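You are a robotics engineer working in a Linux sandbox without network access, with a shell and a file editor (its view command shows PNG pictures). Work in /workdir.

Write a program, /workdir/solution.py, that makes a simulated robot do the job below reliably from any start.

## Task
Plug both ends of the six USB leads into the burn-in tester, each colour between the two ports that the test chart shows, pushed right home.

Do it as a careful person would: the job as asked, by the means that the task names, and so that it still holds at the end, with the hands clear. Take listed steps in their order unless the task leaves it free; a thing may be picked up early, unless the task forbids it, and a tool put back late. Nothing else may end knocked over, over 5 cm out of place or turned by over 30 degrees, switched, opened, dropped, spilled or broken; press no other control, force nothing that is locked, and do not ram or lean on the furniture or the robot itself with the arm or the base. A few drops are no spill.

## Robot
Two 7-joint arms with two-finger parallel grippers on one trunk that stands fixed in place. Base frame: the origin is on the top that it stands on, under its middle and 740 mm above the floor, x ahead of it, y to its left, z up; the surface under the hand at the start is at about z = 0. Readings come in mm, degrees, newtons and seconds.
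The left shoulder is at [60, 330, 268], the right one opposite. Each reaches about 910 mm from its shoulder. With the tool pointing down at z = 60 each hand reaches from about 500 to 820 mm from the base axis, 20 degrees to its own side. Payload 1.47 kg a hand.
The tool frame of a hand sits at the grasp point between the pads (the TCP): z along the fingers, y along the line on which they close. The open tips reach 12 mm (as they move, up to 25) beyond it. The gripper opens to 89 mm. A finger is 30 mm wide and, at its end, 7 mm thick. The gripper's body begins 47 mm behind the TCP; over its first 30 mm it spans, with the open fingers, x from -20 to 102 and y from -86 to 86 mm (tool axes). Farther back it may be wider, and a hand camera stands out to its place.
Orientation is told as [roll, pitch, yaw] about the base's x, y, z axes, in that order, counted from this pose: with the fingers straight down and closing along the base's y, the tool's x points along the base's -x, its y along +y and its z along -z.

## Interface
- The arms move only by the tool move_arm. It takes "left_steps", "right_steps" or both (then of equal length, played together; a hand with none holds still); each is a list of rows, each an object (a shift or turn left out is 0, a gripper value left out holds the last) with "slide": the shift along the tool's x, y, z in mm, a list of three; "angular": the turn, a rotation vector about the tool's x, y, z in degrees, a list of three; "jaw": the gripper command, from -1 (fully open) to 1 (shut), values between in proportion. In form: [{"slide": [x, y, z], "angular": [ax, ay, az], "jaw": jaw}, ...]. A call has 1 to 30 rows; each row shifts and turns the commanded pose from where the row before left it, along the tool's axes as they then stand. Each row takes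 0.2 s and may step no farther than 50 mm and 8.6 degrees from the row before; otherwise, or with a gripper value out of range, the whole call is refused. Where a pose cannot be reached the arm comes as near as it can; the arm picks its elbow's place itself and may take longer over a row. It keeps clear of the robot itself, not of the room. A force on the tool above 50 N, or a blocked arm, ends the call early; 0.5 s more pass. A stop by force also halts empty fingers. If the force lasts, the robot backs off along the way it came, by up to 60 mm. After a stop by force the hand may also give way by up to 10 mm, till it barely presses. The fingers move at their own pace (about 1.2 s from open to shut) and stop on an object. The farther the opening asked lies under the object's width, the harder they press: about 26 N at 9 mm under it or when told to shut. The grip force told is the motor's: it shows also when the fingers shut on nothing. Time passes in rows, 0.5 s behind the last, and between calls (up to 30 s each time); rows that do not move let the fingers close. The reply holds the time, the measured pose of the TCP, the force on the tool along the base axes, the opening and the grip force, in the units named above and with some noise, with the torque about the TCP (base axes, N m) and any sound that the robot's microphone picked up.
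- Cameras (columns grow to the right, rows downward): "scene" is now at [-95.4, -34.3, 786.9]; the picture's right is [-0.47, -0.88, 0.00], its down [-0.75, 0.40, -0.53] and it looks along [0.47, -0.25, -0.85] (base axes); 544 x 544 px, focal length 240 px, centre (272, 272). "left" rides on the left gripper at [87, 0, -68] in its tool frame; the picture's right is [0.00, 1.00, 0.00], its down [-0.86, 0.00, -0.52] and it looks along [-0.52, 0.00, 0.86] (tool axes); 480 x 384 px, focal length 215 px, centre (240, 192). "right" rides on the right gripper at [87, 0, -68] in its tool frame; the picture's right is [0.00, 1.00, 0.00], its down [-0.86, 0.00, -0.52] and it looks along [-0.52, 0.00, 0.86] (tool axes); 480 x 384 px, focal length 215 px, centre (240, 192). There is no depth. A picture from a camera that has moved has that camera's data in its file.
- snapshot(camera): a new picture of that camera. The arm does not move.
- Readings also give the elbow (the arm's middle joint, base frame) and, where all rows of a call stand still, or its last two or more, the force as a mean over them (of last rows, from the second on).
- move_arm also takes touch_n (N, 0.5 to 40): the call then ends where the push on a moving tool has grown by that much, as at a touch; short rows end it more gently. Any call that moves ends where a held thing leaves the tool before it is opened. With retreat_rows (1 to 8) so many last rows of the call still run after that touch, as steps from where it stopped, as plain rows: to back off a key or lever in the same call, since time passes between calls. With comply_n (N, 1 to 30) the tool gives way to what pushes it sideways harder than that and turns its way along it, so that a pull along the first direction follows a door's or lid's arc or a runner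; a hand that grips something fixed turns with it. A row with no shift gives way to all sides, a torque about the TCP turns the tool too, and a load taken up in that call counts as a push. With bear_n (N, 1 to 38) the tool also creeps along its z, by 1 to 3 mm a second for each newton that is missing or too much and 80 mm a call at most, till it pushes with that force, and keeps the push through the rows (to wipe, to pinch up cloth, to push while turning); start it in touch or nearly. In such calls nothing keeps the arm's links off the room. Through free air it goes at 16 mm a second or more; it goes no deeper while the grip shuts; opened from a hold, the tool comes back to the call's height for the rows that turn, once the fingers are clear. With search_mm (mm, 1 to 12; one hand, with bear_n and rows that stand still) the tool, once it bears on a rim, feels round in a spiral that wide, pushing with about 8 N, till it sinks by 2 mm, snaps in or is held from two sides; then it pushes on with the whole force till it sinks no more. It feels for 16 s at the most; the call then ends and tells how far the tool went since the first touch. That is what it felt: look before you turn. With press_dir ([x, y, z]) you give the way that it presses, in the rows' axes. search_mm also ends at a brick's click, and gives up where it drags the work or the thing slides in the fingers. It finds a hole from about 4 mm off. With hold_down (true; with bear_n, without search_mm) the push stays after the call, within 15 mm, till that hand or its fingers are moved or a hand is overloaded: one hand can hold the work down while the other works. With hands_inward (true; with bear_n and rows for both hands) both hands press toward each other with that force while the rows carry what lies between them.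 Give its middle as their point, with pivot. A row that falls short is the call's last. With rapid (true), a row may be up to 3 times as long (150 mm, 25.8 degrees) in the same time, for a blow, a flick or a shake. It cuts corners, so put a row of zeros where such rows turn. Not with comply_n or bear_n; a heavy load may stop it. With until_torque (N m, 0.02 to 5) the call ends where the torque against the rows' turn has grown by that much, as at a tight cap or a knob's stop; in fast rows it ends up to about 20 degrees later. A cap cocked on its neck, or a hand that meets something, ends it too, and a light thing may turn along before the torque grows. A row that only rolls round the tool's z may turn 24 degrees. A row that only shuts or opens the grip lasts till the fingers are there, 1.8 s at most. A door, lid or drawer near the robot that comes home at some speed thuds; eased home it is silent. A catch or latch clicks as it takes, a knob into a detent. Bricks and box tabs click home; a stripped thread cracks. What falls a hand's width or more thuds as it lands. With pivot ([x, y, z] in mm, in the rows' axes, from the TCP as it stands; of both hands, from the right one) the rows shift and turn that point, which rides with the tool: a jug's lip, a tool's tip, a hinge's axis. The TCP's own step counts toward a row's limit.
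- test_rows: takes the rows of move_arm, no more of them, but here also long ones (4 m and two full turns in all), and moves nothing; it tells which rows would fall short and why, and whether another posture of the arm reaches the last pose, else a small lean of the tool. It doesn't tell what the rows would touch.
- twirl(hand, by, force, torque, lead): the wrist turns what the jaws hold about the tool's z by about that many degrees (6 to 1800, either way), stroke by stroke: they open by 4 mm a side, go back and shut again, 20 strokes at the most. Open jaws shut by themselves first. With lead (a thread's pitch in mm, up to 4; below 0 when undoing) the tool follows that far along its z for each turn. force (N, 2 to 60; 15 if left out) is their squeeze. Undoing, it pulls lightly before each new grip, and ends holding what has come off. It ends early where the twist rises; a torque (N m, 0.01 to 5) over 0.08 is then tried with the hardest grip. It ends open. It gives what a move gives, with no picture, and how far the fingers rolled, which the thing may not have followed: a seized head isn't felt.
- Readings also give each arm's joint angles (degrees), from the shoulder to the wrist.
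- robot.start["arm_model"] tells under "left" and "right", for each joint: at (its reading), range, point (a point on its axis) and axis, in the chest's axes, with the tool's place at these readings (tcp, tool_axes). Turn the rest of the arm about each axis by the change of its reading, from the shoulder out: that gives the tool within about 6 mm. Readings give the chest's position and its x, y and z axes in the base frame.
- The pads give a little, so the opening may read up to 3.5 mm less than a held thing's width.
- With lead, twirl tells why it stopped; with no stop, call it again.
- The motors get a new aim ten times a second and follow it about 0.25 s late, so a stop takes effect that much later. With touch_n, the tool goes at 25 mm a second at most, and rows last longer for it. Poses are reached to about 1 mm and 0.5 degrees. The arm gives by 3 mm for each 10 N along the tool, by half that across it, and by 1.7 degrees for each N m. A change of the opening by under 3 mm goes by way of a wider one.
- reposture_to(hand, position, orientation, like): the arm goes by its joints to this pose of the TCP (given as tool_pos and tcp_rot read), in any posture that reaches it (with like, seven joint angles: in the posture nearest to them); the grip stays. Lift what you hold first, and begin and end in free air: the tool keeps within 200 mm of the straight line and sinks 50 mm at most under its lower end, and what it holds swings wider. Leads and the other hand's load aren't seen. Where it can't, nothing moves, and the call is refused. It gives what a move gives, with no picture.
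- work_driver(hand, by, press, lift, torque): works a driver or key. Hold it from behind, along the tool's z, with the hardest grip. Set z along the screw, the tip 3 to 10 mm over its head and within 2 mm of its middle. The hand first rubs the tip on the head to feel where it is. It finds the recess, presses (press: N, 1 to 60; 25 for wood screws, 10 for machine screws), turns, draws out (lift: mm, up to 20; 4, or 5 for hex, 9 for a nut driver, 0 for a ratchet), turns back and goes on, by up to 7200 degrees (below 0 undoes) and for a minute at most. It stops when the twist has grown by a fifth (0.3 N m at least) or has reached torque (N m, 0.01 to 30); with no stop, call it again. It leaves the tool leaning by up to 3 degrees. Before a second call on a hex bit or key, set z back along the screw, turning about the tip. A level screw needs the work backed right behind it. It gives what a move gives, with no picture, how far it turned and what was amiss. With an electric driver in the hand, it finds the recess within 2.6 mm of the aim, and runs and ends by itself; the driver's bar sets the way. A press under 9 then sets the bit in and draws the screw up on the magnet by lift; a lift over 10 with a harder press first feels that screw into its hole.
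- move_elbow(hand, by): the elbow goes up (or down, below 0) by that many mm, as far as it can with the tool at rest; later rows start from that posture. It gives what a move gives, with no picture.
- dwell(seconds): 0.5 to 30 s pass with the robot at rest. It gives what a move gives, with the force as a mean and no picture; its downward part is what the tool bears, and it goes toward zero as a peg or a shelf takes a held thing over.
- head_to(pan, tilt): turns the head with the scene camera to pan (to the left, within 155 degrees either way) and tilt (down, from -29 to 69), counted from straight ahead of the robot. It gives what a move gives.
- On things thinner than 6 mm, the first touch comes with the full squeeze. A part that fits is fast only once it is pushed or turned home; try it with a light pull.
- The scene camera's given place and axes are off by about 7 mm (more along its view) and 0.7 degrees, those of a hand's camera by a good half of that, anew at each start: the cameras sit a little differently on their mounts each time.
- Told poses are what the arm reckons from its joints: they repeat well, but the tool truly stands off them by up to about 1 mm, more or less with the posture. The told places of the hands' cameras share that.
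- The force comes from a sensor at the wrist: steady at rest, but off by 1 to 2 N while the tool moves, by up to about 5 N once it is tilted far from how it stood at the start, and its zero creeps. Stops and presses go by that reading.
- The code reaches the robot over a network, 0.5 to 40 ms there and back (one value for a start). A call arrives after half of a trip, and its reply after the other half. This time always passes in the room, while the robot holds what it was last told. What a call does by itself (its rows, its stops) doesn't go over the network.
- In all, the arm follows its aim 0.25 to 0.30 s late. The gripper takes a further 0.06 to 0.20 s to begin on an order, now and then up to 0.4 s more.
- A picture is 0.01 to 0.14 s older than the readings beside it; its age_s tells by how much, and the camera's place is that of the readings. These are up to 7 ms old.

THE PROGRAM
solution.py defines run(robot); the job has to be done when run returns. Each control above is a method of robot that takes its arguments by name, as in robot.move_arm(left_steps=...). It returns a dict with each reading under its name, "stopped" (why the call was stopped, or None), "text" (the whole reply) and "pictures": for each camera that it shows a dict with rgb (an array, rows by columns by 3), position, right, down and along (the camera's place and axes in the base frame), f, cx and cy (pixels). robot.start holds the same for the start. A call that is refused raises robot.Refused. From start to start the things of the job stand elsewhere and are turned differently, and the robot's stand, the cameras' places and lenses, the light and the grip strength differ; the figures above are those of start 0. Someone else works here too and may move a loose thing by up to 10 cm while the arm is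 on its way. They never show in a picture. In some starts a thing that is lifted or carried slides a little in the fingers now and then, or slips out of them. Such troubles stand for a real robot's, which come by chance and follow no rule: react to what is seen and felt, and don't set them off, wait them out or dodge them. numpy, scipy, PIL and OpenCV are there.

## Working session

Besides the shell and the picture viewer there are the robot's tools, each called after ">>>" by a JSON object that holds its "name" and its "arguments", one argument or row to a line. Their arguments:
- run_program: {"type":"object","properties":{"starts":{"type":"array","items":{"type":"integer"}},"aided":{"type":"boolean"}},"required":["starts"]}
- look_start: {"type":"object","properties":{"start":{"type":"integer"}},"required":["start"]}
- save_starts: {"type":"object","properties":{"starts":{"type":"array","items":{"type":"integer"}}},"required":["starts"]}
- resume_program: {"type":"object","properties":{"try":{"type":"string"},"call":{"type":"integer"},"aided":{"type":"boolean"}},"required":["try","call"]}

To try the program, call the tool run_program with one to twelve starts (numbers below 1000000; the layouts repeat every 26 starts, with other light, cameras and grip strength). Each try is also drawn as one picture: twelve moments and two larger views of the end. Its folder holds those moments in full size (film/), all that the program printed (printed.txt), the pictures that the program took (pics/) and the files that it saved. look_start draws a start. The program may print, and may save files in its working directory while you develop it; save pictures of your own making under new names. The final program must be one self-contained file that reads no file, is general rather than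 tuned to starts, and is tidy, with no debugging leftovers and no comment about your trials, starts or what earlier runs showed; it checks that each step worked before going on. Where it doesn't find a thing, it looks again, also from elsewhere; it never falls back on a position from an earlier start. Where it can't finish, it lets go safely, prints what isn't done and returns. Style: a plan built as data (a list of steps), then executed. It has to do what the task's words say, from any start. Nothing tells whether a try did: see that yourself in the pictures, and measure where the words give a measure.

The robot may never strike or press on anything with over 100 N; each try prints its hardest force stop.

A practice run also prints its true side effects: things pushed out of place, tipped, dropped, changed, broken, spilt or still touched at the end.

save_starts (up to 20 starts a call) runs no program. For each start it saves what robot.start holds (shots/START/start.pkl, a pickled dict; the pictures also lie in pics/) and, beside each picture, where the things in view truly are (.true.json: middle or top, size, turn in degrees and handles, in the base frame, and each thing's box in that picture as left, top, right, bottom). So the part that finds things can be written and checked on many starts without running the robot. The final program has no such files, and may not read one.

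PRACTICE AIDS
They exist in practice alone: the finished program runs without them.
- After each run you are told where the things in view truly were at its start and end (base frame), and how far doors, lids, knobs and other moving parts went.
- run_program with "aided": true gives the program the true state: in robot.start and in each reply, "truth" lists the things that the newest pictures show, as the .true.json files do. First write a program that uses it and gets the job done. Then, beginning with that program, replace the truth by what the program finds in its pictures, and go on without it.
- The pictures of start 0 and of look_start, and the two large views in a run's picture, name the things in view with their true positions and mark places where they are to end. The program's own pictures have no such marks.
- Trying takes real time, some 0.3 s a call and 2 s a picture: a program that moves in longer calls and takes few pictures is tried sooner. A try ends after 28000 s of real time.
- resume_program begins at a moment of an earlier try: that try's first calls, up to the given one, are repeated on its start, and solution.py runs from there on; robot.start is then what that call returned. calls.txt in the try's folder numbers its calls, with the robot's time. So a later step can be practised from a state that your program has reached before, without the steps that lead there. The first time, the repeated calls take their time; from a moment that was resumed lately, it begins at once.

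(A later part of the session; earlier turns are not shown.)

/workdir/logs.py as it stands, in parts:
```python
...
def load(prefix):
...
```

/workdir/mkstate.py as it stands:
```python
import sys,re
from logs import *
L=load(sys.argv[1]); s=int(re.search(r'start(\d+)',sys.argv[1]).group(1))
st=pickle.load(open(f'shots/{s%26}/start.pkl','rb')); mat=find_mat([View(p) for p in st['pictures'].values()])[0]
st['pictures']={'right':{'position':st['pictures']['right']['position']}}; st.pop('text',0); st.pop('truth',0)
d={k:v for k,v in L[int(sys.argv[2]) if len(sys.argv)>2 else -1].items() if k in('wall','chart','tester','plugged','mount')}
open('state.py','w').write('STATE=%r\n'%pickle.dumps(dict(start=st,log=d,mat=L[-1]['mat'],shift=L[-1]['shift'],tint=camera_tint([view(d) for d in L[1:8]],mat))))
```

```bash
cd /workdir && cat src/p8c_plugging.py
```

```text
# ---------------------------------------------------------------- plugging a lead in
# A lying plug cannot be gripped so that it could be pushed down into a port. So the left hand holds the lead up by
# its slim plug, and the right hand takes first the hanging wide plug and then the slim one from behind.

LOW_CORNER = np.array([-FINGER_HALF_WIDTH, 0.0, FINGER_REACH])    # of the fingers, in the tool frame
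CARRY_HEIGHT = 480.0    # of the TCP, with a hanging lead clear of the plugged ones


def rear_grip(angle, free):
    """The tool in a plug's frame, holding it from behind at an angle and leaving so much of the body's front free."""
    axes = hand_axes(0, 90 - angle)
    back = free + 2 * FINGER_HALF_WIDTH * np.sin(np.radians(angle))
    return Pose((-back, 0, np.interp(angle, (0, 20), (-13, -7))) - axes @ LOW_CORNER, axes)


def port_pose(tester, kind, column):
    """The pose of a plug that sits home in a port, its z toward the tester's nearer side."""
    outward = np.sign(kind.row) * Y
    return tester @ Pose((PORT_COLUMNS[column], kind.row, 1.0), np.column_stack([-Z, np.cross(outward, -Z), outward]))


def squared(held, edgewise):
    """A plug's pose in the tool frame once the fingers have shut on it. They set right only a slight roll."""
    along = unit(held.R[:, 0] * (1, 0, 1))
    across = np.sign(held.R[1, 1]) * Y
    square = Pose(held.p * (1, 0, 1), np.column_stack([along, across, np.cross(along, across)]))
    roll = 90 if edgewise else np.degrees(np.arcsin(square.R[:, 2] @ held.R[:, 1]))
    return square @ Pose(R=turn(X, roll * (abs(roll) > 20)))


def way_to_port(port, grip, out):
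    return [port.shifted(110 * Z + out * port.R[:, 2]) @ grip, port.shifted(35 * Z + out / 2 * port.R[:, 2]) @ grip]


def way_from_port(port, tool):
    clear = tool.shifted(-25 * tool.R[:, 2] + 10 * port.R[:, 2] + 10 * Z)
    return [clear, clear.shifted(150 * Z + 50 * port.R[:, 2] * (port.R[0, 2] > 0))]


def with_cable(balls, foot, length, radius):
    """An arm's balls, and more for a cable that runs straight up from a point."""
    centres = foot + np.outer(np.arange(0, length, radius), Z)
    return np.r_[centres, balls[0]], np.r_[np.full(len(centres), radius), balls[1]]


class Plugging:
    """The work on one lead."""

    def __init__(self, bench, colour):
        self.bench, self.arm, self.left, self.room, self.colour = bench, bench.arm, bench.left, bench.room, colour
        self.gripped = None    # the kind of plug that the right hand has shut on
        self.held = None       # that plug's pose in the tool frame
        self.span = None       # the fingers' opening on it
        self.handover = None   # how the left hand got the lead
        self.seated = set()    # the kinds of plug that are home
        self.wanted_gap = -2   # between the lead and the tester
        self.setbacks = 0

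    @property
    def in_right_hand(self):
        return self.gripped is not None and abs(self.arm.opening - self.span) < 2

    def port(self, kind, room=None):
        return port_pose((room or self.room).tester, kind, self.bench.columns[self.colour, kind])

    def port_place(self, kind):
        return PORT_COLUMNS[self.bench.columns[self.colour, kind]], kind.row

    def note_unplugged(self, *kinds):
        if len(self.seated) == 2:
            self.bench.loose.append(self.colour)
        for kind in kinds:
            self.seated.remove(kind)
            self.room.plugged.remove(self.port_place(kind))

    def note_setback(self, trouble):
        self.setbacks += 1
        self.bench.stirred = set(self.bench.loose)
        if isinstance(trouble, Caught):
            self.wanted_gap = 10.0

    # ------------------------------------------------------------ the ways of the two hands

    def high_station(self, room):
        """Where the left hand holds the slim plug while the wide one hangs free, and the room then."""
        station = self.left.station(self.port(WIDE, room).out(-10 * Z), 435, 55, (630, 850))
        return station, replace(room, other_arm=with_cable(self.left.shape(station), self.hanging(station).p - 10 * Z, 160, 9))

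    def low_station(self, room):
        """Where the left hand holds the slim plug while the wide one is in its port, and the room then."""
        port = self.port(WIDE, room)
        station = self.left.station(port.out(-50 * Z), 245, 55, (480, 900))
        return station, replace(room, other_arm=with_cable(self.left.shape(station), port.p, 230, 25))

    @staticmethod
    def hanging(station):
        """Where the wide plug is to be expected under the left hand."""
        behind = heading(-station.R[:, 0])
        return Pose(station.p + turn(Z, behind) @ (54, 6, -211), turn(Z, behind + 15) @ turn(Y, 90))

    def pick_ways(self, plug, room):
        others = self.bench.other_discs(self.colour)
        for opening, grip in product((OPEN, 18.0), upright_grips(plug)):
            if finger_room(grip, opening, others) > 0 and (opening == OPEN or finger_room(grip, OPEN, others) <= 0):
                outward = np.clip(340 - norm((grip.p - self.arm.model.base)[:2]), 0, 100)
                lift = [grip.shifted(60 * Z), grip.shifted(220 * Z + outward * X)]
                yield Approach(lift[0], [([grip, *lift], room)], (grip, opening, lift))

    def give_ways(self):
        places = (self.port(WIDE).p, self.room.tester.p, *(np.array([x, self.bench.mat[1] + y, 0]) for x in (380, 300) for y in (0, 100)))
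        for place, dip, twist in product(places, (30, 10), (0, 180)):
            station = self.left.station(place, 440, dip)
            grip = station @ Pose(R=turn(X, twist)) @ self.held.inverse()
            if grip.R[:, 2] @ station.R @ (0, 1, 1) < 0.1:
                away = [grip.shifted(-40 * grip.R[:, 2] - back * station.R[:, 0] * (1, 1, 0)) for back in (0, 90)]
                room = replace(self.room, other_arm=self.left.shape(*self.left.way_in(station)))
                yield Approach(away[0], [([grip, *away], room)], (station, grip, away), CARRY_HEIGHT)

    def wide_way(self, room, plug, angle, asides):
        """The approach for taking the hanging plug to its port, after looks from so far to its sides."""
        high, low, port, grip = self.high_station(room)[0], self.low_station(room)[0], self.port(WIDE, room), rear_grip(angle, 2.5)
        looks = [plug @ Pose((0, y, 35)) @ grip for y in (*asides, 0)]
        down = [*way_to_port(port, grip, 40), port @ grip, *way_from_port(port, port @ grip)]
        return Approach(looks[0], [([*looks, plug @ grip], replace(room, other_arm=self.left.shape(high))),
                                   (down, replace(room, other_arm=self.left.shape(low)))], (plug, grip, looks), 200)

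    def looking_ways(self, room):
        for angle, aside in product((30, 24), (65, 45)):
            yield self.wide_way(room, self.hanging(self.high_station(room)[0]), angle, (aside, -aside))

    def taking_ways(self, plug):
        for twist, angle in product((0, 180, 8, -8, 172, -172), (30, 24, 38)):
            yield self.wide_way(self.room, plug @ Pose(R=turn(X, twist)), angle, ())

    def back_ways(self, room):
        station, port = self.low_station(room)[0], self.port(SLIM, room)
        for angle, camera_inward in ((15, 1), (5, 1), (-5, 1), (-15, 1), (5, 0), (-5, 0), (-15, 0), (-25, 1), (-25, 0)):
            grip = Pose(R=turn(X, 180 * (angle < 0))) @ rear_grip(abs(angle), 7.5) @ Pose(R=turn(Z, 180 * (camera_inward != (angle < 0))))
            down = [*way_to_port(port, grip, 18), port @ grip, *way_from_port(port, port @ grip)]
            yield Approach((station @ grip).shifted(30 * station.R[:, 2] + 40 * Z),
                           [([station @ grip], replace(room, other_arm=self.left.shape(*self.left.way_in(station)))),
                            (down, replace(room, other_arm=None))], grip, 370)

    def unplug_ways(self, kind):
        port, room = self.port(kind), replace(self.room, plugged=[place for place in self.room.plugged if place != self.port_place(kind)])
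        for angle in (30, 20, 10, 0):
            grip = port @ rear_grip(angle, 4)
            way = [*way_from_port(port, grip)[::-1], grip]
            yield Approach(way[0], [([*way, grip.shifted(250 * Z)], room)], way)

    def laying_ways(self):
        """The approaches for laying the lead out on a free lane of the mat, with the slim plug toward the robot."""
        trail, others = (1 if self.gripped is SLIM else -1) * X, self.bench.other_discs(self.colour)[:, :3]
        lanes = self.bench.mat + grid(np.arange(-100, 101, 10), np.arange(-230, 231, 20)) * (trail + Y)
        tools = [Pose(R=hand_axes(facing, lean)) for lean in (0, -20) for facing in (0, 180)]
        for lane in sorted(lanes, key=lambda lane: -min(self.room.distance(lane).min() / 2 - 15, cdist(lane, others).min()))[:8]:
            for tool in tools:
                plug = tool @ self.held
                if plug.R[:, 0] @ trail < 0.3:
                    lowest = min(lowest_point(self.gripped, plug.p, plug.R), tool.out([LOW_CORNER, LOW_CORNER * (-1, 1, 1)])[:, 2].min())
                    way = [tool.shifted(lane[0] + along * trail + (up - lowest) * Z) for along, up in ((170, 310), (170, 220), (60, 140), (0, 4))]
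                    yield Approach(way[0], [([*way, way[-1].shifted(90 * Z)], self.room)], way, CARRY_HEIGHT)

    def ports_in_reach(self, room):
        return (self.arm.could_enter(self.back_ways(room), self.low_station(room)[1])
                and self.arm.could_enter(self.looking_ways(room), self.high_station(room)[1]))

    def tester_places(self):
        """Poses of the tester that leave the lead uncovered and stand on no plug, the best first."""
        bench, tester, found = self.bench, self.room.tester, []
        lead, bare = bench.leads[self.colour], replace(self.room, tester=None)
        ends = Lead(np.concatenate([other.path[[0, -1]] for other in bench.leads.values()]), None)
        rim = grid(np.linspace(-120, 120, 9), (-60, 60), -25).reshape(-1, 3)
        for along, ahead in product(range(-330, 331, 15), range(-45, 106, 15)):
            place = tester.shifted(along * tester.R[:, 0] + ahead * X)
            clear = min(bare.distance(place.out(rim)).min(), norm(place.out(rim) - self.arm.model.base).min() - 70)
            plugs, *passed = (ends.gap_to(tester.part_way(place, part)) for part in (1, 0.75, 0.5, 0.25))
            if clear > 20 and plugs > 28 and min(passed) > min(ends.gap_to(tester), 12) - 3 and lead.gap_to(place) > self.wanted_gap + 15:
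                covered = sum(other.gap_to(place) < 10 for other in bench.leads.values())
                found.append((np.hypot(along, 1.5 * ahead) + 2 * max(45 - lead.gap_to(place), 0) + 50 * covered + 2 * max(45 - plugs, 0), place))
        return [place for _, place in sorted(found, key=lambda pair: pair[0])]

    def tester_goal(self):
        places = self.tester_places()
        for least in (6, 2.5):
            failed = [self.room.tester]
            for place in places:
                if all(place.gap(other)[0] > 20 for other in failed):
                    if self.arm.could_enter(slide_ways(self.bench, place), self.room, 0, least) and self.ports_in_reach(replace(self.room, tester=place)):
                        return place
                    failed.append(place)
        raise NoWay("there is no place for the tester")

    # ------------------------------------------------------------ the steps

    def make_way(self):
        """Moves the tester if it stands on the lead, or where the arm cannot serve the lead's ports."""
        for _ in range(4):
            if self.bench.lead(self.colour).gap_to(self.room.tester) > self.wanted_gap and self.ports_in_reach(self.room):
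                return
            move_tester(self.bench, self.tester_goal())
        raise Trouble("the tester is still in the way")

    def bring_within_reach(self):
        failed = []
        for _ in range(6):
            lead = self.bench.lead(self.colour)
            if self.arm.could_enter(self.pick_ways(lead.plug(SLIM), self.room), self.room):
                return
            failed.append(lead.path[0])
            drag(self.bench, self.colour, failed)
        raise Trouble("the slim plug stays out of reach")

    def shut_on(self, kind, plug, any_roll=False):
        opening, (_, width, thickness) = self.arm.grip(0), kind.body
        if not (thickness - 0.8 if any_roll else width - 2) < opening < width + 2.5:
            raise Trouble(f"the fingers missed the {kind.name} plug")
        self.gripped, self.span, self.held = kind, opening, squared(self.arm.pose.inverse() @ plug, opening < thickness + 2)

    def check_hold(self):
        if not self.in_right_hand:
            raise Trouble(f"the {self.gripped.name} plug slipped out")

    def release(self, opening):
        self.arm.grip(opening)
        self.gripped = None

    def pick_up(self):
        bench, arm, lead = self.bench, self.arm, self.bench.lead(self.colour)
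        arm.grip(OPEN)
        plug = bench.locate_slim(self.colour)
        grip, opening, lift = arm.enter(self.pick_ways(plug, self.room))
        arm.grip(opening)
        set_down_fingers(arm, grip)
        self.shut_on(SLIM, plug, any_roll=True)
        if arm.move(*lift, mm=10, touch=6):
            arm.move(grip.shifted(3 * Z), mm=15)
            self.release(OPEN)
            raise Caught("the lead is caught")
        del bench.leads[self.colour]
        bench.stirred |= {colour for colour, other in bench.leads.items() if cdist(lead.path, other.path).min() < 25}

    def give_to_left(self):
        arm, left = self.arm, self.left
        arm.rise(CARRY_HEIGHT)
        station, grip, away = self.handover = arm.enter(self.give_ways())
        arm.move(grip, settle=1)
        self.check_hold()
        left.come(station)
        left.grip(0)
        if not left.holds:
            raise Trouble("the left hand missed the slim plug")
        self.release(28)
        arm.move(*away)

    def take_wide(self):
        bench, arm, left = self.bench, self.arm, self.left
        station, room = self.high_station(self.room)
        arm.keep_clear(left.shape(left.aim, station))
        left.move(station)
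        self.room.other_arm = room.other_arm
        views = []
        for pose in arm.enter(self.looking_ways(self.room))[2]:
            arm.move(pose, settle=2)
            views.append(arm.look())
        plug, merit = bench.locate_hanging(self.colour, views, self.hanging(station))
        NOTE(self.colour, 'hang', round(merit, 2), ERR(self.colour, WIDE, plug), self.hanging(station).into(plug.p).round(), round(self.hanging(station).gap(plug)[1]))
        if merit < 0.22:
            raise Trouble("the hanging plug is not to be seen")
        plumb = Pose(plug.out(-11.5 * X), turn(Z, heading(plug.R[:, 2])) @ turn(Y, 90)) @ Pose(11.5 * X)
        bench.track_tester(views, 8)
        plug, grip, _ = arm.enter(self.taking_ways(plumb.part_way(plug, 0.5)))
        NOTE(self.colour, 'take', round(wrap(heading(plug.R[:, 2]) - heading(plumb.R[:, 2]))), round(np.degrees(np.arcsin(grip.R[0, 0]))))
        arm.move(plug @ grip, mm=10, settle=2)
        self.shut_on(WIDE, plug)

    def bring_wide_down(self):
        station = self.low_station(self.room)[0]
        self.left.move_with_right(station, way_to_port(self.port(WIDE), self.held.inverse(), 40))
        self.room.other_arm = self.left.shape(station)

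    def take_slim(self):
        arm, left = self.arm, self.left
        station, room = self.low_station(self.room)
        left.move(station)
        self.room.other_arm = room.other_arm
        arm.grip(OPEN)
        grip = arm.enter(self.back_ways(self.room))
        arm.move(station @ grip, mm=10, settle=2)
        self.shut_on(SLIM, station)
        left.park()
        arm.move(*way_to_port(self.port(SLIM), self.held.inverse(), 18), mm=15, degrees=6)

    def push_home(self, kind):
        arm, length = self.arm, kind.shell[0]

        def above(height, aside=0.0):
            return self.port(kind) @ Pose((-height, 0, aside)) @ self.held.inverse()

        def depth():
            return length - self.room.tester.into((arm.pose @ self.held).p)[2]

        for aside in (0, 0) if self.left.holds else (0, 0, 5, -5):
            arm.move(above(length + 4, aside), mm=12, settle=3)
            if self.bench.track_tester([arm.look()], 1.5):
                arm.move(above(length + 4, aside), mm=12, settle=3)
            self.check_hold()
            unloaded, arm.heard = arm.force, ""
            NOTE(self.colour, 'held', ERR(self.colour, kind, arm.pose @ self.held))
            arm.move(above(length - 6, aside), mm=2, touch=4)
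            first = depth()
            entered = depth() > 2.5 or arm.press(-Z, 12, rows=3, search_mm=5)
            if entered and "snap" not in arm.heard:
                arm.press(-Z, 22)
            if "snap" in arm.heard and kind is SLIM:
                arm.press(-Z, 18, rows=3)
            NOTE(self.colour, kind.name, '%.1f %.1f' % (first, depth()), [arm.heard], self.port(kind).into((arm.pose @ self.held).p)[1:])
            arm.relax(unloaded)
            if "snap" in arm.heard:
                break
            arm.shift(max(depth() + 4, 2) * Z, mm=5)
        else:
            raise Trouble(f"the {kind.name} plug does not go in")
        if kind is WIDE:    # it may wedge short of home; a fresh grip lets it straighten
            arm.grip(kind.body[1] + 6)
            arm.grip(0)
            first = depth()
            arm.press(-Z, 25)
            NOTE(self.colour, 'again', '%.1f %.1f' % (first, depth()), arm.force - unloaded)
            arm.relax(unloaded)
        self.seated.add(kind)
        self.room.plugged.append(self.port_place(kind))
        if len(self.seated) == 2:
            self.bench.loose.remove(self.colour)
        self.release(kind.body[1] + 9)
        arm.aim = arm.pose
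        arm.move(*way_from_port(self.port(kind), arm.aim), mm=20, settle=2)
        arm.aim = arm.pose

    # ------------------------------------------------------------ the steps after a mishap

    def back_out(self):
        self.gripped = None
        self.arm.back_out()

    def take_back(self):
        """Undoes the handover."""
        arm, left, (station, grip, away) = self.arm, self.left, self.handover
        arm.keep_clear(left.shape(left.aim, station))
        left.move(station)
        self.room.other_arm = left.shape(station)
        arm.go(away[1], ([away[0], grip], replace(self.room, other_arm=left.shape(*left.way_in(station)))), height=370)
        arm.move(away[0], grip, mm=15, settle=2)
        self.shut_on(SLIM, station, any_roll=True)

    def unplug(self, kind):
        arm = self.arm
        arm.grip(kind.body[1] + 9)
        if arm.move(*arm.enter(self.unplug_ways(kind)), mm=10, touch=6):
            raise Trouble("the hand met something on its way to the plug")
        self.note_unplugged(kind)
        self.shut_on(kind, self.port(kind))
        arm.shift(22 * Z, mm=2)
        if arm.shift(230 * Z, mm=10, touch=7):
            self.release(OPEN)
            raise Trouble("the lead is caught among the others")

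    def lay_down(self):
        arm = self.arm
        arm.rise(CARRY_HEIGHT)
        *way, last = arm.enter(self.laying_ways())
        arm.move(*way, last.shifted(25 * Z), mm=15)
        arm.move(last, mm=5, touch=4)
        self.release(OPEN + 6)
        arm.shift(90 * Z, mm=20)
```

```bash
cd /workdir && cat src/p9_plan.py; cat tt.sh; ./tt.sh 042_start156 128 180 230
```

```text
# ---------------------------------------------------------------- the plan

MOST_SETBACKS = 9    # with one lead


@dataclass
class Step:
    text: str
    action: object
    arguments: tuple = ()
    work: Plugging = None    # the work that it is part of


def steps_of(work, *steps):
    return [Step(f"{work.colour} lead: {text}", *rest, work=work) for text, *rest in steps]


def survey_steps(bench):
    return [Step("move the left arm aside", bench.left.get_ready),
            Step("find the tester", bench.find_tester),
            Step("measure the tester", bench.calibrate),
            Step("read the chart", bench.read_chart),
            Step("find the leads", bench.survey_leads)]


def fetch_steps(work):
    return steps_of(work, ("get the tester out of the way", work.make_way),
                    ("bring the slim plug within reach", work.bring_within_reach),
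                    ("pick it up", work.pick_up),
                    ("give it to the left hand", work.give_to_left))


def wide_steps(work):
    return steps_of(work, ("take the hanging wide plug", work.take_wide),
                    ("bring the wide plug down", work.bring_wide_down),
                    ("push the wide plug home", work.push_home, (WIDE,)))


def slim_steps(work):
    return steps_of(work, ("take the slim plug back", work.take_slim),
                    ("push the slim plug home", work.push_home, (SLIM,)))


def recovery_steps(work):
    """After a mishap: the steps that finish a lead which the left hand still holds, or else get it back on the bench."""
    left, steps = work.left, []
    if left.holds or work.seated or not work.in_right_hand:
        steps += steps_of(work, ("draw the right hand off", work.back_out))
    if left.holds and work.setbacks % 3:
        return steps + ([] if work.seated else wide_steps(work)) + slim_steps(work)
    if left.holds and not work.seated:
        steps += steps_of(work, ("take it from the left hand", work.take_back))
    steps += steps_of(work, ("move the left arm aside", left.park))
    if len(work.seated) == 1:
        steps += steps_of(work, ("measure the tester", work.bench.check_tester), ("unplug it", work.unplug, tuple(work.seated)))
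    if len(work.seated) == 1 or left.holds or work.in_right_hand:
        steps += steps_of(work, ("lay it down", work.lay_down))
    return steps + steps_of(work, ("measure the tester", work.bench.check_tester))


def lead_order(bench, works):
    """The loose leads: the uncovered and the upper ones first, and from the tester outward."""
    waiting, order = [colour for colour in bench.loose if works[colour].setbacks < MOST_SETBACKS], []

    def rank(colour):
        lead = bench.leads.get(colour)
        if lead is None:
            return works[colour].setbacks // 2, 2, 0, 0
        others = [bench.leads[other] for other in waiting if other != colour and other in bench.leads]
        hemmed_in = any(finger_room(upright_grips(lead.plug(SLIM))[0], 18, other.discs()) <= 0 for other in others)
        gap, along = lead.gap_to(bench.room.tester), bench.room.tester.into(lead.path.mean(0))[0]
        covered = gap <= works[colour].wanted_gap
        return works[colour].setbacks // 2, covered, sum(lead.lies_under(other) for other in others) + 1.5 * hemmed_in, -along if covered else gap

    while waiting:
        order.append(min(waiting, key=rank))
        waiting.remove(order[-1])
    return order


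def check_ports(bench, works):
    """Looks whether the ports that should be filled are so."""
    views = bench.check_tester()
    empty = [tuple(place[:2]) for view in views for place in match_marks(view, bench.room.tester, 2)[0]]
    NOTE('empty', [place for place in empty if abs(place[1]) < 30])
    for work in works.values():
        missing = {kind for kind in work.seated if empty.count(work.port_place(kind)) > len(views) / 2}
        if missing:
            work.note_unplugged(*missing)
            raise Unplugged(work)


def job_steps(bench, works):
    steps = []
    for colour in lead_order(bench, works):
        steps += fetch_steps(works[colour]) + wide_steps(works[colour]) + slim_steps(works[colour])
    return steps + [Step("put the tester back", put_tester_back, (bench,)), Step("check the ports", check_ports, (bench, works))]


def execute(plan, robot):
    """Does the steps, taking each off the plan. Gives what kept one from being done, or None."""
    while plan:
        TAG[0] = plan[0].text
        try:
            plan[0].action(*plan[0].arguments)
        except (Trouble, robot.Refused) as trouble:
            print(f"{plan[0].text}: {trouble}"[:130], robot.n)
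            return trouble
        del plan[0]
    return None


def run(robot):
    robot = Spy(robot)
    bench = Bench(robot)
    works = {colour: Plugging(bench, colour) for colour in COLOURS}
    plan = survey_steps(bench)
    if all(execute(plan, robot) for _ in range(3)):
        print("Not done: no lead is plugged in.")
        return
    plan = job_steps(bench, works)
    for _ in range(30):
        trouble = execute(plan, robot)
        if trouble is None:
            break
        work = trouble.work if isinstance(trouble, Unplugged) else plan[0].work
        if work:
            work.note_setback(trouble)
        plan = (recovery_steps(work) if work else []) + job_steps(bench, works)
    for colour in bench.loose:
        print(f"Not done: the {colour} lead is not plugged in at both ends.")
    if bench.home.gap(bench.room.tester)[0] > 40:
        print("Not done: the tester is not back in its place.")
#!/bin/bash
# tt.sh RUN from to
awk -v a=$2 -v b=$3 '$1>=a && $1<=b' runs/$1/trace.txt | sed -E -e "s/^([0-9]+) [0-9.]+ .* (move_arm|reposture_to|dwell) /\1 \2 /; s/'position.*'like'/like/; s/'//g; s/([0-9])\.[0-9]+/\1/g; s/, /,/g; s/move_arm //; s/right_steps: /R/; s/left_steps: /L/; s/reposture_to/RP/; s/\{stops so far.*//" | cut -c1-${4:-170}
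128 {R6} -> [286,-119,479] [0,0,171] q [48,-25,-3,98,-2,106,54] F [0,-0,-0] w 12   
129 {R9} -> [365,-396,506] [0,30,-156] q [54,-62,-29,114,-29,91,0] F [0,-0,-0] w 12   
130 {R3} -> [384,-388,471] [0,30,-156] q [54,-63,-31,120,-31,86,0] F [0,-0,0] w 12   
131 RP {like: [67,-43,3,159,6,-26,-93]} -> [384,-388,472] [0,30,-156] q [54,-63,-31,120,-31,86,0] F [0,0,-0] w 12 L [220,-61,509] [0,0,-0] 23 [65,-44,4,160,3,-26,-90]   
132 {L9} -> [384,-388,472] [0,30,-156] q [54,-63,-31,120,-31,86,0] F [0,-0,-0] w 12 L [338,-346,429] [0,0,-0] 23 [62,25,9,104,6,-40,-128]   
133 {L6} -> [384,-388,472] [0,30,-156] q [54,-63,-31,120,-31,86,0] F [0,-0,-0] w 12 L [362,-379,434] [0,-0,-0] 23 [62,32,8,93,5,-35,-128]   
134 {L1} -> [384,-388,472] [0,30,-156] q [54,-63,-31,120,-31,86,0] F [-0,-0,-0] w 12 L [361,-379,435] [0,-0,0] 6 [62,32,8,93,5,-34,-128]   
135 {R1} -> [384,-388,471] [0,30,-156] q [54,-63,-31,120,-31,86,0] F [-0,-0,-0] w 27   
136 {R5} -> [437,-365,506] [0,29,-156] q [61,-52,-36,109,-30,84,0] F [0,0,0] w 27   
137 {R1} -> [437,-365,506] [0,30,-156] q [60,-52,-36,109,-30,84,0] F [0,0,0] w 27   
138 {L5} -> [437,-365,506] [0,30,-156] q [60,-52,-36,109,-30,84,0] F [0,-0,0] w 27 L [354,-378,425] [0,0,-0] 6 [69,32,-2,95,1,-36,-145]   
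139 {R2} -> [437,-365,506] [0,30,-156] q [60,-52,-36,109,-30,84,0] F [0,-0,0] w 27   
140 RP {like: [55,-25,-35,110,-20,89,-10]} -> [443,-296,388] [5,-0,-146] q [53,-24,-34,110,-19,90,-12] F [0,-0,0] w 27   
141 RP {like: [51,1,-35,110,-10,96,-21]} -> [416,-280,256] [0,-30,-141] q [53,1,-38,111,-11,96,-21] F [0,-0,0] w 27   
142 {R5} -> [416,-280,256] [0,-30,-141] q [53,1,-38,111,-11,96,-21] F [-0,-0,0] w 27   
143 {R3} -> [416,-280,256] [0,-30,-141] q [53,1,-38,111,-11,96,-21] F [0,-0,0] w 27   
145 {R6} -> [496,-382,256] [0,-30,-141] q [40,17,-43,97,-8,94,-41] F [0,-0,0] w 27   
147 {R4} -> [456,-331,256] [0,-30,-141] q [46,8,-40,105,-11,95,-31] F [-0,0,0] w 27   
149 {R7} -> [472,-346,257] [0,-29,-158] q [41,15,-43,98,-2,98,-24] F [-0,-0,0] w 27   
150 {R6} -> [439,-358,256] [0,-29,-158] q [43,6,-43,106,-7,97,-21] F [0,-0,-0] w 27   
151 {R1} -> [439,-358,256] [0,-29,-158] q [43,6,-43,106,-7,97,-21] F [0,-0,-0] w 17   
152 {L9,R9} -> [414,-391,118] [0,-28,179] q [39,16,-48,122,6,76,-14] F [0,-0,0] w 17 L [315,-378,237] [-0,-0,-0] 6 [70,51,1,98,1,-58,-146]   
153 {R6} -> [394,-391,99] [0,-28,179] q [39,14,-49,127,5,72,-14] F [0,-0,0] w 17   
155 {R4} -> [394,-391,99] [-0,-29,-180] q [39,15,-48,126,6,73,-15] F [0,-0,0] w 17   
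156 {R5,touch_n: 4} -> [394,-391,93] [-0,-30,-180] q [38,16,-48,126,7,72,-15] F [0,0,0] w 17  stopped in row 5 (right hand): the force on the tool changed by as much as was asked; the commanded pose now lies on the rows line,as fa
157 {R3,bear_n: 12,search_mm: 5} -> [337,-324,91] [-20,-33,-178] q [34,9,-45,136,20,76,-19] F [30,-6,115] w 0 pop stopped in row 3 (right hand): the force on the tool passed its limit at 342 N (the readings are from after the stop
158 {R6,bear_n: 22} -> [587,-224,246] [-37,0,-179] q [30,15,-37,104,48,76,-24] F [0,1,0] w 0   
159 {R1} -> [586,-224,248] [-37,0,-179] q [30,15,-37,103,48,76,-24] F [-0,0,0] w 0   
160 {R28} -> [393,-392,99] [0,-30,179] q [36,15,-45,126,5,74,-14] F [0,-0,0] w 0   
162 {R1} -> [393,-392,99] [0,-30,179] q [36,15,-45,126,5,74,-14] F [0,-0,0] w 0   
163 {R4} -> [409,-392,154] [0,-30,179] q [36,11,-46,119,2,83,-12] F [0,0,-0] w 0   
164 {R3} -> [409,-452,215] [0,-30,179] q [31,9,-48,111,-2,92,-18] F [0,-0,0] w 0   
165 {L7} -> [409,-452,215] [0,-30,179] q [31,9,-48,111,-2,92,-18] F [0,0,0] w 0 L [353,-379,427] [-0,-0,-0] 6 [69,32,-2,94,1,-36,-144]   
166 {R2} -> [409,-452,215] [0,-30,179] q [31,9,-48,111,-2,92,-18] F [-0,0,0] w 0   
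167 RP {like: [20,1,-27,96,-5,66,-44]} -> [604,-414,371] [15,6,-139] q [33,2,-40,96,-5,66,-45] F [0,-0,0] w 0   
168 RP {like: [45,0,-29,111,-10,96,-21]} -> [415,-279,256] [0,-29,-142] q [43,0,-27,111,-11,96,-21] F [0,0,0] w 0   
169 {R5} -> [415,-280,256] [0,-29,-142] q [42,1,-27,111,-11,96,-21] F [-0,-0,0] w 0   
170 {R3} -> [415,-280,256] [0,-29,-142] q [42,1,-27,111,-11,96,-21] F [-0,-0,0] w 0   
172 {R6} -> [495,-382,256] [0,-29,-142] q [31,15,-33,97,-11,94,-38] F [0,-0,0] w 0   
174 {R4} -> [455,-331,256] [0,-29,-142] q [37,7,-30,105,-12,95,-30] F [-0,-0,-0] w 0   
176 {R5} -> [452,-329,253] [3,-30,-144] q [38,6,-29,106,-13,95,-26] F [0,-0,0] w 0   
177 {R6} -> [424,-350,254] [3,-30,-144] q [37,0,-29,113,-17,94,-25] F [0,-0,0] w 0   
178 {R1} -> [424,-350,254] [3,-30,-144] q [37,0,-29,113,-17,94,-25] F [0,-0,0] w 0   
179 {R1} -> [424,-350,254] [3,-30,-144] q [37,0,-29,113,-17,94,-25] F [0,-0,0] w 0   
180 {R3} -> [453,-330,254] [2,-30,-145] q [37,6,-29,106,-13,95,-26] F [0,-0,0] w 0   
```

```bash
cd /workdir && awk '$1>=155 && $1<=159' runs/042_start156/trace.txt; cat runs/042_start156/notes.txt | head -20; cat logs.py; cat harness.py; ls runs/042_start156/pics | head -60 | tr '\n' ' '; ls runs/042_start156/film
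```

```text
155 255.6 white lead: push the wide plug home move_arm {'right_steps': 4} -> [394.6, -391.1, 99.2] [-0.2, -29.9, -180.0] q [39, 15, -48, 126, 6, 73, -15] F [0.21, -0.02, 0.25] w 17.2   
156 257.0 white lead: push the wide plug home move_arm {'right_steps': 5, 'touch_n': 4.0} -> [394.5, -391.5, 93.9] [-0.2, -30.0, -180.0] q [38, 16, -48, 126, 7, 72, -15] F [0.0, 0.5, 0.8] w 17.2  stopped in row 5 (right hand): the force on the tool changed by as much as was asked; the commanded pose now lies on the row's line, as far along as the tool got 
157 258.3 white lead: push the wide plug home move_arm {'right_steps': 3, 'bear_n': 12.0, 'search_mm': 5.0} -> [337.5, -324.5, 91.1] [-20.7, -33.2, -178.8] q [34, 9, -45, 136, 20, 76, -19] F [30.05, -6.49, 115.81] w 0.0 pop stopped in row 3 (right hand): the force on the tool passed its limit at 342 N (the readings are from after the stop); the commanded pose is now the measured one {'the right tool went since the first touch': [-54.8, 66.2, -1.1], 'stops so far': '1, the hardest at 342 N'}
158 260.1 white lead: push the wide plug home move_arm {'right_steps': 6, 'bear_n': 22.0} -> [587.1, -224.4, 246.4] [-37.1, 0.5, -179.9] q [30, 15, -37, 104, 48, 76, -24] F [0.7, 1.34, 0.79] w 0.0   {'stops so far': '1, the hardest at 342 N'}
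159 260.8 white lead: push the wide plug home move_arm {'right_steps': 1} -> [586.9, -224.3, 248.4] [-37.1, 0.5, -179.9] q [30, 15, -37, 103, 48, 76, -24] F [-0.1, 0.2, 0.3] w 0.0   {'stops so far': '1, the hardest at 342 N'}
blue lying 0.68 0.37 [ 0.3 -0.5  1.4] t90 [-0.  0.  1.]
blue hang 0.51 [-0.8  1.5 -0.7] t1 [-2. -7.  4.] 13
blue take 0 30
blue held [-1.2  0.6 -1.7] t2
blue wide 4.1 11.5 ['snap'] [-0.5  0.7]
blue again 11.3 12.5 [-4.6 -0.7 21.4]
blue held [-0.2 -0.2 -0.3] t1
blue slim 0.8 6.9 ['snap'] [-0.7 -4.8]
white lying 0.57 0.31 [-0.1  0.1  1.6] t90 [-0.  0.  1.]
white hang 0.37 [-1.5  0.7 -0.4] t2 [-1. -6.  6.] 17
white take 0 30
white held [-1.  1. -1.] t1
white wide -0.0 -155.1 ['pop'] [190.4 209.7]
white hang 0.4 [-0.7  0.5 -0.2] t6 [ 1.  3. -2.] 6
white take 0 30
white hang 0.43 [-1.2  2.  -1.9] t8 [ 0. -6. -0.] 8
white take 0 30
white hang 0.39 [-1.7  0.7  0.9] t7 [ 2.  1. -6.] 7
white take 0 30
white hang 0.4 [-1.8  0.9  0.6] t7 [ 2.  1. -6.] 10
import pickle,glob
from lib import *
def load(prefix):
    run=sorted(glob.glob('runs/%s'%prefix) or glob.glob('runs/%s*'%prefix))[-1]; L=[]
    with open(run+'/log.pkls','rb') as f:
        while True:
            try: L.append(pickle.load(f))
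            except EOFError: break
    files=sorted(glob.glob(run+'/pics/*_right.png'),key=lambda f:int(f.split('/')[-1].split('_')[0]))[-len(L):]
    for d,f in zip(L,files):
        if d['pictures']['right']['rgb'] is None: d['pictures']['right']=Lazy(d['pictures']['right'],file=f)
    return L
class Lazy(dict):
    def __getitem__(s,k): return cv2.imread(s.get('file'))[...,::-1].copy() if k=='rgb' else s.get(k)
def view(d,mount=None):
    v=View(d['pictures']['right'],d['shift'],d['mount'] if mount is None else mount)
    v.free=np.unpackbits(d['free']).reshape(384,480).astype(np.float32); return v
def room(d):
    r=Room(d.get('mat',np.array([d['chart'][0][0]-186,d['wall']+347,0])),0.,Pose(*d['chart']),d['tester'] and Pose(*d['tester']),d['plugged']); return r
def save(f,im): cv2.imwrite(f,np.clip(im[...,::-1] if im.ndim==3 else im,0,255).astype(np.uint8))
np.set_printoptions(precision=1, suppress=True, linewidth=200)
import pickle, time, traceback
np.set_printoptions(precision=1, suppress=True, linewidth=200)
LOG=[]; TRUTH={}; TAG=['']
class Spy:
    def __init__(s, r): s.r=r; s.start=r.start; s.Refused=r.Refused; s.note(r.start); s.t=0
    def note(s, d):
        for t in d.get('truth',[]) or []: TRUTH[t['name']]=t
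        s.t=d.get('time_s',getattr(s,'t',0))
    def __getattr__(s, n):
        f=getattr(s.r,n)
        def g(**k):
            d=f(**k); s.note(d); s.last=d; s.n=s.__dict__.get('n',0)+1
            if 'right_tool_pos' in d:
                with open('trace.txt','a') as o: print(s.n,round(s.t,1),TAG[0],n,{a:(len(b) if 'steps' in a else np.round(np.float64(b),1).tolist()) for a,b in k.items() if a not in('hand','press_dir')},'->',d['right_tool_pos'],d['right_tcp_rot'],'q',[round(a) for a in d['right_joint angles']],'F',d.get('right_mean force',d['right_wrist_force']),'w',d['right_width'],*(('L',d['left_tool_pos'],d['left_wrist_force'],d['left_width'],[round(a) for a in d['left_joint angles']]) if 'left_steps' in k or k.get('hand')=='left' else ()),d.get('heard',''),d.get('stopped') or '',{a:b for a,b in d.items() if not a.startswith(('left','right','chest','head','text','truth','pictures','time_s','stopped','heard'))} or '',file=o)
            if d.get('stopped') and 'as much as was asked' not in d['stopped'] and 'search_mm' not in k: print('  STOP',round(s.t),n,d['stopped'][:150],d.get('right_tool_pos'),[round(a) for a in d.get('right_joint angles',[])],d.get('right_wrist_force'))
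            if n=='reposture_to' and np.abs(np.array(d[k['hand']+'_joint angles'])-k['like']).max()>25: print('  REPOSTURE off',np.round(k['like']),np.round(d[k['hand']+'_joint angles']))
            return d
        return g
_look=Arm.look
def _logged(self):
    v=_look(self); d=self.robot.last
    room=self.room; P=lambda p:None if p is None else (p.p,p.R)
    LOG.append(dict(pictures={'right':dict(d['pictures']['right'],rgb=None)},truth=d.get('truth'),cam='right',tag=TAG[0]+' %d'%self.robot.t,reply={k:x for k,x in self.reply.items() if k.startswith('right')},
        shift=self.camera_shift,mount=self.mount,free=np.packbits(v.free>0),tester=P(room.tester),chart=P(room.chart),wall=room.wall_y,mat=room.mat,plugged=list(room.plugged)))
    v.index=len(LOG)-1
    with open('log.pkls','ab') as f: pickle.dump(LOG[-1],f)
    return v
Arm.look=_logged
def tr(*keys):
    for n,t in TRUTH.items():
        if any(k in n for k in keys) and 'lead' not in n: print('   T',n,t['centre'],t.get('yaw'),t.get('tilt'),t.get('foot_top_z'))
def resumed(robot):
    """Bench from an earlier run's log (embedded by mkstate.py)."""
    S=pickle.loads(STATE); robot=Spy(robot); now=robot.dwell(seconds=.5); robot.start=S['start']
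    b=Bench.__new__(Bench); b.robot=robot; d=S['log']
    b.room=Room(S['mat'],0.,Pose(*d['chart']),Pose(*d['tester']),d['plugged']); b.mat=S['mat']
    b.arm=Arm(robot,b.room); b.arm.reply=now; b.arm.aim=b.arm.pose; b.arm.mount=d['mount']
    b.left=LeftHand(b.arm); b.tint=S['tint']; b.arm.camera_shift=S['shift']; b.home=None; b.loose=list(COLOURS); b.leads={}; b.stirred=set(COLOURS)
    b.columns={(c,k):k.labels.index(l) for k,ls in ((WIDE,'123456'),(SLIM,'CAEBFD')) for c,l in zip(COLOURS,ls)}
    return b
def NOTE(*a):
    with open('notes.txt','a') as o: print(*a,file=o)
def ERR(c,k,P):
    g=TRUTH.pop(f'{c} {k.name} plug',None)
    return g and str(P.into(g['centre'])-(-(k.body[0]-k.shell[0])/2,0,0))+' t%s'%g.get('tilt')
SQ=[26]; PEEK=lambda arm:''
000_left.json 000_left.png 000_right.json 000_right.png 000_scene.json 000_scene.png 010_right.json 010_right.png 012_right.json 012_right.png 014_right.json 014_right.png 017_right.json 017_right.png 019_right.json 019_right.png 022_right.json 022_right.png 024_right.json 024_right.png 027_right.json 027_right.png 029_right.json 029_right.png 032_right.json 032_right.png 034_right.json 034_right.png 040_right.json 040_right.png 043_right.json 043_right.png 045_right.json 045_right.png 049_right.json 049_right.png 051_right.json 051_right.png 054_right.json 054_right.png 082_right.json 082_right.png 085_right.json 085_right.png 087_right.json 087_right.png 094_right.json 094_right.png 123_right.json 123_right.png 138_right.json 138_right.png 140_right.json 140_right.png 142_right.json 142_right.png 172_right.json 172_right.png 174_right.json 174_right.png 00_0s.png
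01_43s.png
02_70s.png
03_116s.png
04_165s.png
05_241s.png
06_303s.png
07_427s.png
08_594s.png
09_774s.png
10_863s.png
11_985s.png
```

```bash
cd /workdir && cat show.py crop.py t_c.py t_stat.py
```

```text
import sys
from logs import *
L=load(sys.argv[1])
cols=int(sys.argv[2]);s=float(sys.argv[3]); idx=[]
for a in sys.argv[4:]:
    if ':' in a: i,j=a.split(':'); idx+=list(range(len(L)))[int(i or 0):int(j) if j else None]
    elif a.lstrip('-').isdigit(): idx.append(int(a)%len(L))
    else: idx+=[k for k,d in enumerate(L) if a in d['tag']]
ims=[]
for k in idx or range(len(L)):
    d=L[k];im=d['pictures']['right']['rgb'][...,::-1].copy()
    im=cv2.resize(im,(int(480*s),int(384*s)),interpolation=cv2.INTER_CUBIC if s>=1 else cv2.INTER_AREA)
    cv2.putText(im,f"{k} {d['tag']}",(3,14),0,.5,(255,0,255),1); ims.append(im)
while len(ims)%cols: ims.append(ims[0]*0)
cv2.imwrite('tmp/a.png',np.vstack([np.hstack(ims[i:i+cols]) for i in range(0,len(ims),cols)]))
import sys
from logs import *
L=load(sys.argv[1]); cols=int(sys.argv[2]); half=float(sys.argv[3]); size=int(sys.argv[4]); ims=[]
at=[float(a) for a in sys.argv[5].split(',')]
for a in sys.argv[6:]:
  for k in [int(a)%len(L)] if a.lstrip('-').isdigit() else [k for k,d in enumerate(L) if a in d['tag']]:
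    d=L[k]; v=view(d); p=Pose(*d['tester']).out(at); r=int(half*v.f/max(v.pose.into(p)[2],60))
    im=cv2.resize(cv2.getRectSubPix(v.rgb,(2*r,2*r),tuple(v.project(p))),(size,size),interpolation=cv2.INTER_CUBIC).clip(0,255).astype(np.uint8)
    cv2.putText(im,f"{k} {d['tag'][:4]} {d['tag'][-24:]}",(3,14),0,.45,(255,0,255),1); ims.append(im)
while len(ims)%cols: ims.append(ims[0]*0)
save('tmp/a.png',np.vstack([np.hstack(ims[i:i+cols]) for i in range(0,len(ims),cols)]))
import pickle,sys,why,mock
import solution as S
from solution import *
def bench(n):
    D=pickle.load(open('tmp/layout%d.pkl'%n,'rb')); b=Bench(mock.Mock(S,pickle.load(open('shots/%d/start.pkl'%n,'rb'))))
    b.room.tester,b.room.chart,b.room.floor=Pose(*D['tester']),Pose(*D['chart']),0.; b.leads={c:Lead(*p) for c,p in D['paths'].items()}; b.stirred=set()
    b.columns={(c,k):k.labels.index(l) for k,ls in ((S.WIDE,'123456'),(S.SLIM,'CAEBFD')) for c,l in zip(S.COLOURS,ls)}; return b
if __name__=='__main__':
    b=bench(0); b.arm.grip(0); T=b.room.tester; print(b.mat)
    for sh in (-100,100):
        for w in carry_ways(b,T@Pose(sh*X)): print(sh,w.detail,why.why(S,b.arm,w.pose,w.legs))
        for tilt in (15,30,45):
            P=np.array([b.left.posture(end_grips(t,(tilt,0),18,up)[0]) for t in (T,T@Pose(sh*X)) for up in (0,220)]); c,r=b.left.model.balls(P,0); d=(replace(b.room,tester=None).distance(c)-r)[:,WRIST_BALLS]
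            print(tilt,np.degrees(P[:,3]).round(),d.min(1).round(),d.argmin(1))
def at(run,call):
    """offline Bench in the state of a run at a call"""
    import re,logs
    n=int(run.split('start')[1]); b=bench(n%26); R=b.robot; b.left.get_ready()
    lines=[l for l in open('runs/%s/trace.txt'%run) if int(l.split()[0])<=call]; l=lines[-1]; t=float(l.split()[1])
    d=[d for d in logs.load(run) if int(d['tag'].split()[-1])<=t][-1]
    b.room.tester,b.room.chart,b.room.plugged,b.room.mat=Pose(*d['tester']),Pose(*d['chart']),d['plugged'],d['mat']; b.mat=d['mat']
    R.q['right']=np.radians(eval(re.search(r' q (\[.*?\])',l).group(1))); R.w['right']=float(re.search(r' w ([\d.]+)',l).group(1)); R.aim['right']=R.K['right'].pose(R.q['right'])
    b.arm.reply=R.reply(); b.arm.aim=b.arm.pose; return b
def seen(run,call,colours):
    """bench at a call, with the leads from the last survey before it"""
    import logs
    b=at(run,call); t=float([l for l in open('runs/%s/trace.txt'%run) if int(l.split()[0])<=call][-1].split()[1]); L=logs.load(run)
    tint=camera_tint([logs.view(d,L[-1]['mount']) for d in L[1:8]],b.mat)
    def is_s(d):
        v=logs.view(d); return min(norm((v.pose.p+320*v.pose.R@(0,-.276,.961)-b.mat-(x,y,0))*(1,.4,1)) for x in(200,30,-150) for y in(170,-170))<32
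    I=[i for i,d in enumerate(L) if int(d['tag'].split()[-1])<=t and is_s(d)]; I=[i for i in I if i>I[-1]-6]; V=[logs.view(L[i]) for i in I]
    for v in V: v.bench=bench_pixels(v,b.room)
    b.leads=find_leads(V,colours,tint,b.room,b.leads); b.loose=list(colours); print('views',I,'mat',b.mat,'T',b.room.tester.p,heading(b.room.tester.R[:,0]))
    for c,l in b.leads.items(): print(c,l.path[::17,:2].round().tolist(),round(l.gap_to(b.room.tester)))
    return b
import glob,re,sys,numpy as np
for k in ('wide','slim'):
    A=[];H=[]
    for f in sorted(f for a in sys.argv[1:] for f in glob.glob('runs/%s*/notes.txt'%a)):
        L=open(f).read().split('\n'); prev=None
        for i,l in enumerate(L):
            m=re.match(r"(\w+) %s (\S+) (\S+) \['(.*)'\] \[(.*)\]"%k,l)
            if m:
                h=re.search(r'held \[(.*)\]',L[i-1]); ok='snap' in m[4]
                if prev!=m[1]: A.append((float(m[2]),ok)); H+=[[*map(float,h[1].split()),float(m[2])]] if h else []
                if not ok and prev!=m[1]: print(f[5:17],re.sub(' +',' ',l+' | '+L[i-1]+' | '+L[i+2][:40]))
                prev=None if ok else m[1]
    A=np.array(A);H=np.array(H); print(k,len(A),'direct',(A[:,0]>2).sum(),'fail',(A[:,1]==0).sum(),'held med',np.median(H,0),'sd',H.std(0).round(1),'direct',H[H[:,3]>2].mean(0).round(1),'not',H[H[:,3]<2].mean(0).round(1))
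```

```bash
cd /workdir && export OMP_NUM_THREADS=1 OPENBLAS_NUM_THREADS=1 && python - <<'E'
from logs import *
L=load('042_start156')
for k,d in enumerate(L[:34]):
    if k>=24:
        print(k,d['tag'])
        for t in d['truth']:
            if any(s in t['name'] for s in('white','blue','tester')): print('   ',t['name'],t['centre'],t.get('yaw'),t.get('tilt'))
E
grep -n "search_mm" runs/042_start156/calls.txt | head; ls runs/042_start156/pics | wc -l;  ls runs/042_start156/pics | grep png | tr '\n' ' '
```

```text
24 white lead: pick it up 191
    blue wide plug [376.0, -352.0, 58.0] -91.0 1
    blue slim plug [327.0, -276.0, 59.0] -92.0 4
    white usb lead [319.0, -139.0, 2.0] None None
    white wide plug [460.0, -161.0, 4.0] -99.0 90
    white slim plug [182.0, -117.0, 4.0] -99.0 90
25 white lead: take the hanging wide plug 240
    blue usb lead [368.0, -307.0, 130.0] None None
    blue wide plug [376.0, -352.0, 58.0] -91.0 1
    blue slim plug [327.0, -276.0, 59.0] -92.0 4
    white usb lead [413.0, -369.0, 373.0] None None
    white wide plug [422.0, -365.0, 232.0] -57.0 2
26 white lead: take the hanging wide plug 242
    blue usb lead [368.0, -307.0, 130.0] None None
    blue wide plug [376.0, -352.0, 58.0] -91.0 1
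    blue slim plug [327.0, -276.0, 59.0] -92.0 4
    white usb lead [413.0, -369.0, 373.0] None None
    white wide plug [422.0, -365.0, 232.0] -57.0 2
27 white lead: take the hanging wide plug 244
    blue usb lead [368.0, -307.0, 130.0] None None
    blue wide plug [376.0, -352.0, 58.0] -91.0 1
    blue slim plug [327.0, -276.0, 59.0] -92.0 4
    white usb lead [413.0, -369.0, 373.0] None None
    white wide plug [422.0, -365.0, 232.0] -57.0 2
28 white lead: push the wide plug home 254
    blue usb lead [368.0, -307.0, 130.0] None None
    blue wide plug [376.0, -352.0, 58.0] -91.0 1
    blue slim plug [327.0, -276.0, 59.0] -92.0 4
    white usb lead [375.0, -377.0, 205.0] None None
    white wide plug [375.0, -391.0, 74.0] -79.0 1
    burn-in tester [351.0, -333.0, 26.0] -90.0 0
29 white lead: push the wide plug home 267
    blue usb lead [360.0, -288.0, 90.0] None None
    blue wide plug [312.0, -382.0, 60.0] -145.0 85
    blue slim plug [311.0, -235.0, 59.0] -122.0 2
    white usb lead [381.0, -358.0, 191.0] None None
    white wide plug [369.0, -310.0, 69.0] -58.0 38
    burn-in tester [300.0, -296.0, 26.0] -123.0 0
30 white lead: take the hanging wide plug 284
    blue usb lead [367.0, -279.0, 66.0] None None
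    blue wide plug [353.0, -382.0, 9.0] -116.0 79
    blue slim plug [311.0, -235.0, 59.0] -122.0 2
    white usb lead [405.0, -366.0, 370.0] None None
    white wide plug [409.0, -363.0, 229.0] -45.0 6
31 white lead: take the hanging wide plug 285
    blue usb lead [367.0, -279.0, 66.0] None None
    blue wide plug [353.0, -382.0, 9.0] -116.0 79
    blue slim plug [311.0, -235.0, 59.0] -122.0 2
    white usb lead [404.0, -366.0, 370.0] None None
    white wide plug [409.0, -363.0, 229.0] -45.0 6
32 white lead: take the hanging wide plug 287
    blue usb lead [367.0, -279.0, 66.0] None None
    blue wide plug [353.0, -382.0, 9.0] -116.0 79
    blue slim plug [311.0, -235.0, 59.0] -122.0 2
    white usb lead [404.0, -366.0, 370.0] None None
    white wide plug [409.0, -363.0, 229.0] -45.0 6
33 white lead: take the hanging wide plug 309
    blue usb lead [367.0, -279.0, 66.0] None None
    blue wide plug [353.0, -382.0, 9.0] -116.0 79
    blue slim plug [311.0, -235.0, 59.0] -122.0 2
    white usb lead [324.0, -332.0, 370.0] None None
    white wide plug [332.0, -334.0, 230.0] -51.0 8
186
000_left.png 000_right.png 000_scene.png 010_right.png 012_right.png 014_right.png 017_right.png 019_right.png 022_right.png 024_right.png 027_right.png 029_right.png 032_right.png 034_right.png 040_right.png 043_right.png 045_right.png 049_right.png 051_right.png 054_right.png 082_right.png 085_right.png 087_right.png 094_right.png 123_right.png 138_right.png 140_right.png 142_right.png 172_right.png 174_right.png 176_right.png 183_right.png 190_right.png 201_right.png 203_right.png 206_right.png 217_right.png 219_right.png 221_right.png 246_right.png 248_right.png 250_right.png 261_right.png 263_right.png 265_right.png 288_right.png 290_right.png 292_right.png 303_right.png 305_right.png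 307_right.png 328_right.png 330_right.png 332_right.png 343_right.png 345_right.png 347_right.png 369_right.png 371_right.png 373_right.png 384_right.png 386_right.png 388_right.png 408_right.png 410_right.png 412_right.png 423_right.png 425_right.png 427_right.png 447_right.png 449_right.png 451_right.png 462_right.png 464_right.png 466_right.png 486_right.png 488_right.png 490_right.png 501_right.png 503_right.png 505_right.png 525_right.png 527_right.png 529_right.png 539_right.png 541_right.png 543_right.png 565_right.png 567_right.png 569_right.png 580_right.png 582_right.png 584_right.png 
```

```bash
cd /workdir && export OMP_NUM_THREADS=1 && python show.py 042_start156 2 1.5 28 29; sed -n 150,185p runs/042_start156/calls.txt | cut -c1-200
```

```text
150 248.6 s move_arm
151 250.0 s move_arm
152 252.3 s move_arm
153 254.1 s move_arm
154 254.1 s snapshot
155 255.6 s move_arm
156 257.0 s move_arm
157 258.3 s move_arm
158 260.1 s move_arm
159 260.8 s move_arm
160 267.0 s move_arm
161 267.0 s snapshot
162 272.7 s move_arm
163 274.1 s move_arm
164 275.3 s move_arm
165 277.2 s move_arm
166 278.4 s move_arm
167 279.9 s reposture_to
168 281.3 s reposture_to
169 282.9 s move_arm
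170 284.1 s move_arm
171 284.1 s snapshot
172 285.9 s move_arm
173 285.9 s snapshot
174 287.2 s move_arm
175 287.3 s snapshot
176 289.8 s move_arm
177 291.5 s move_arm
178 297.1 s move_arm
179 302.7 s move_arm
180 303.9 s move_arm
181 304.6 s move_arm
182 306.0 s move_arm
183 307.9 s move_arm
184 309.0 s move_arm
185 309.0 s snapshot
```

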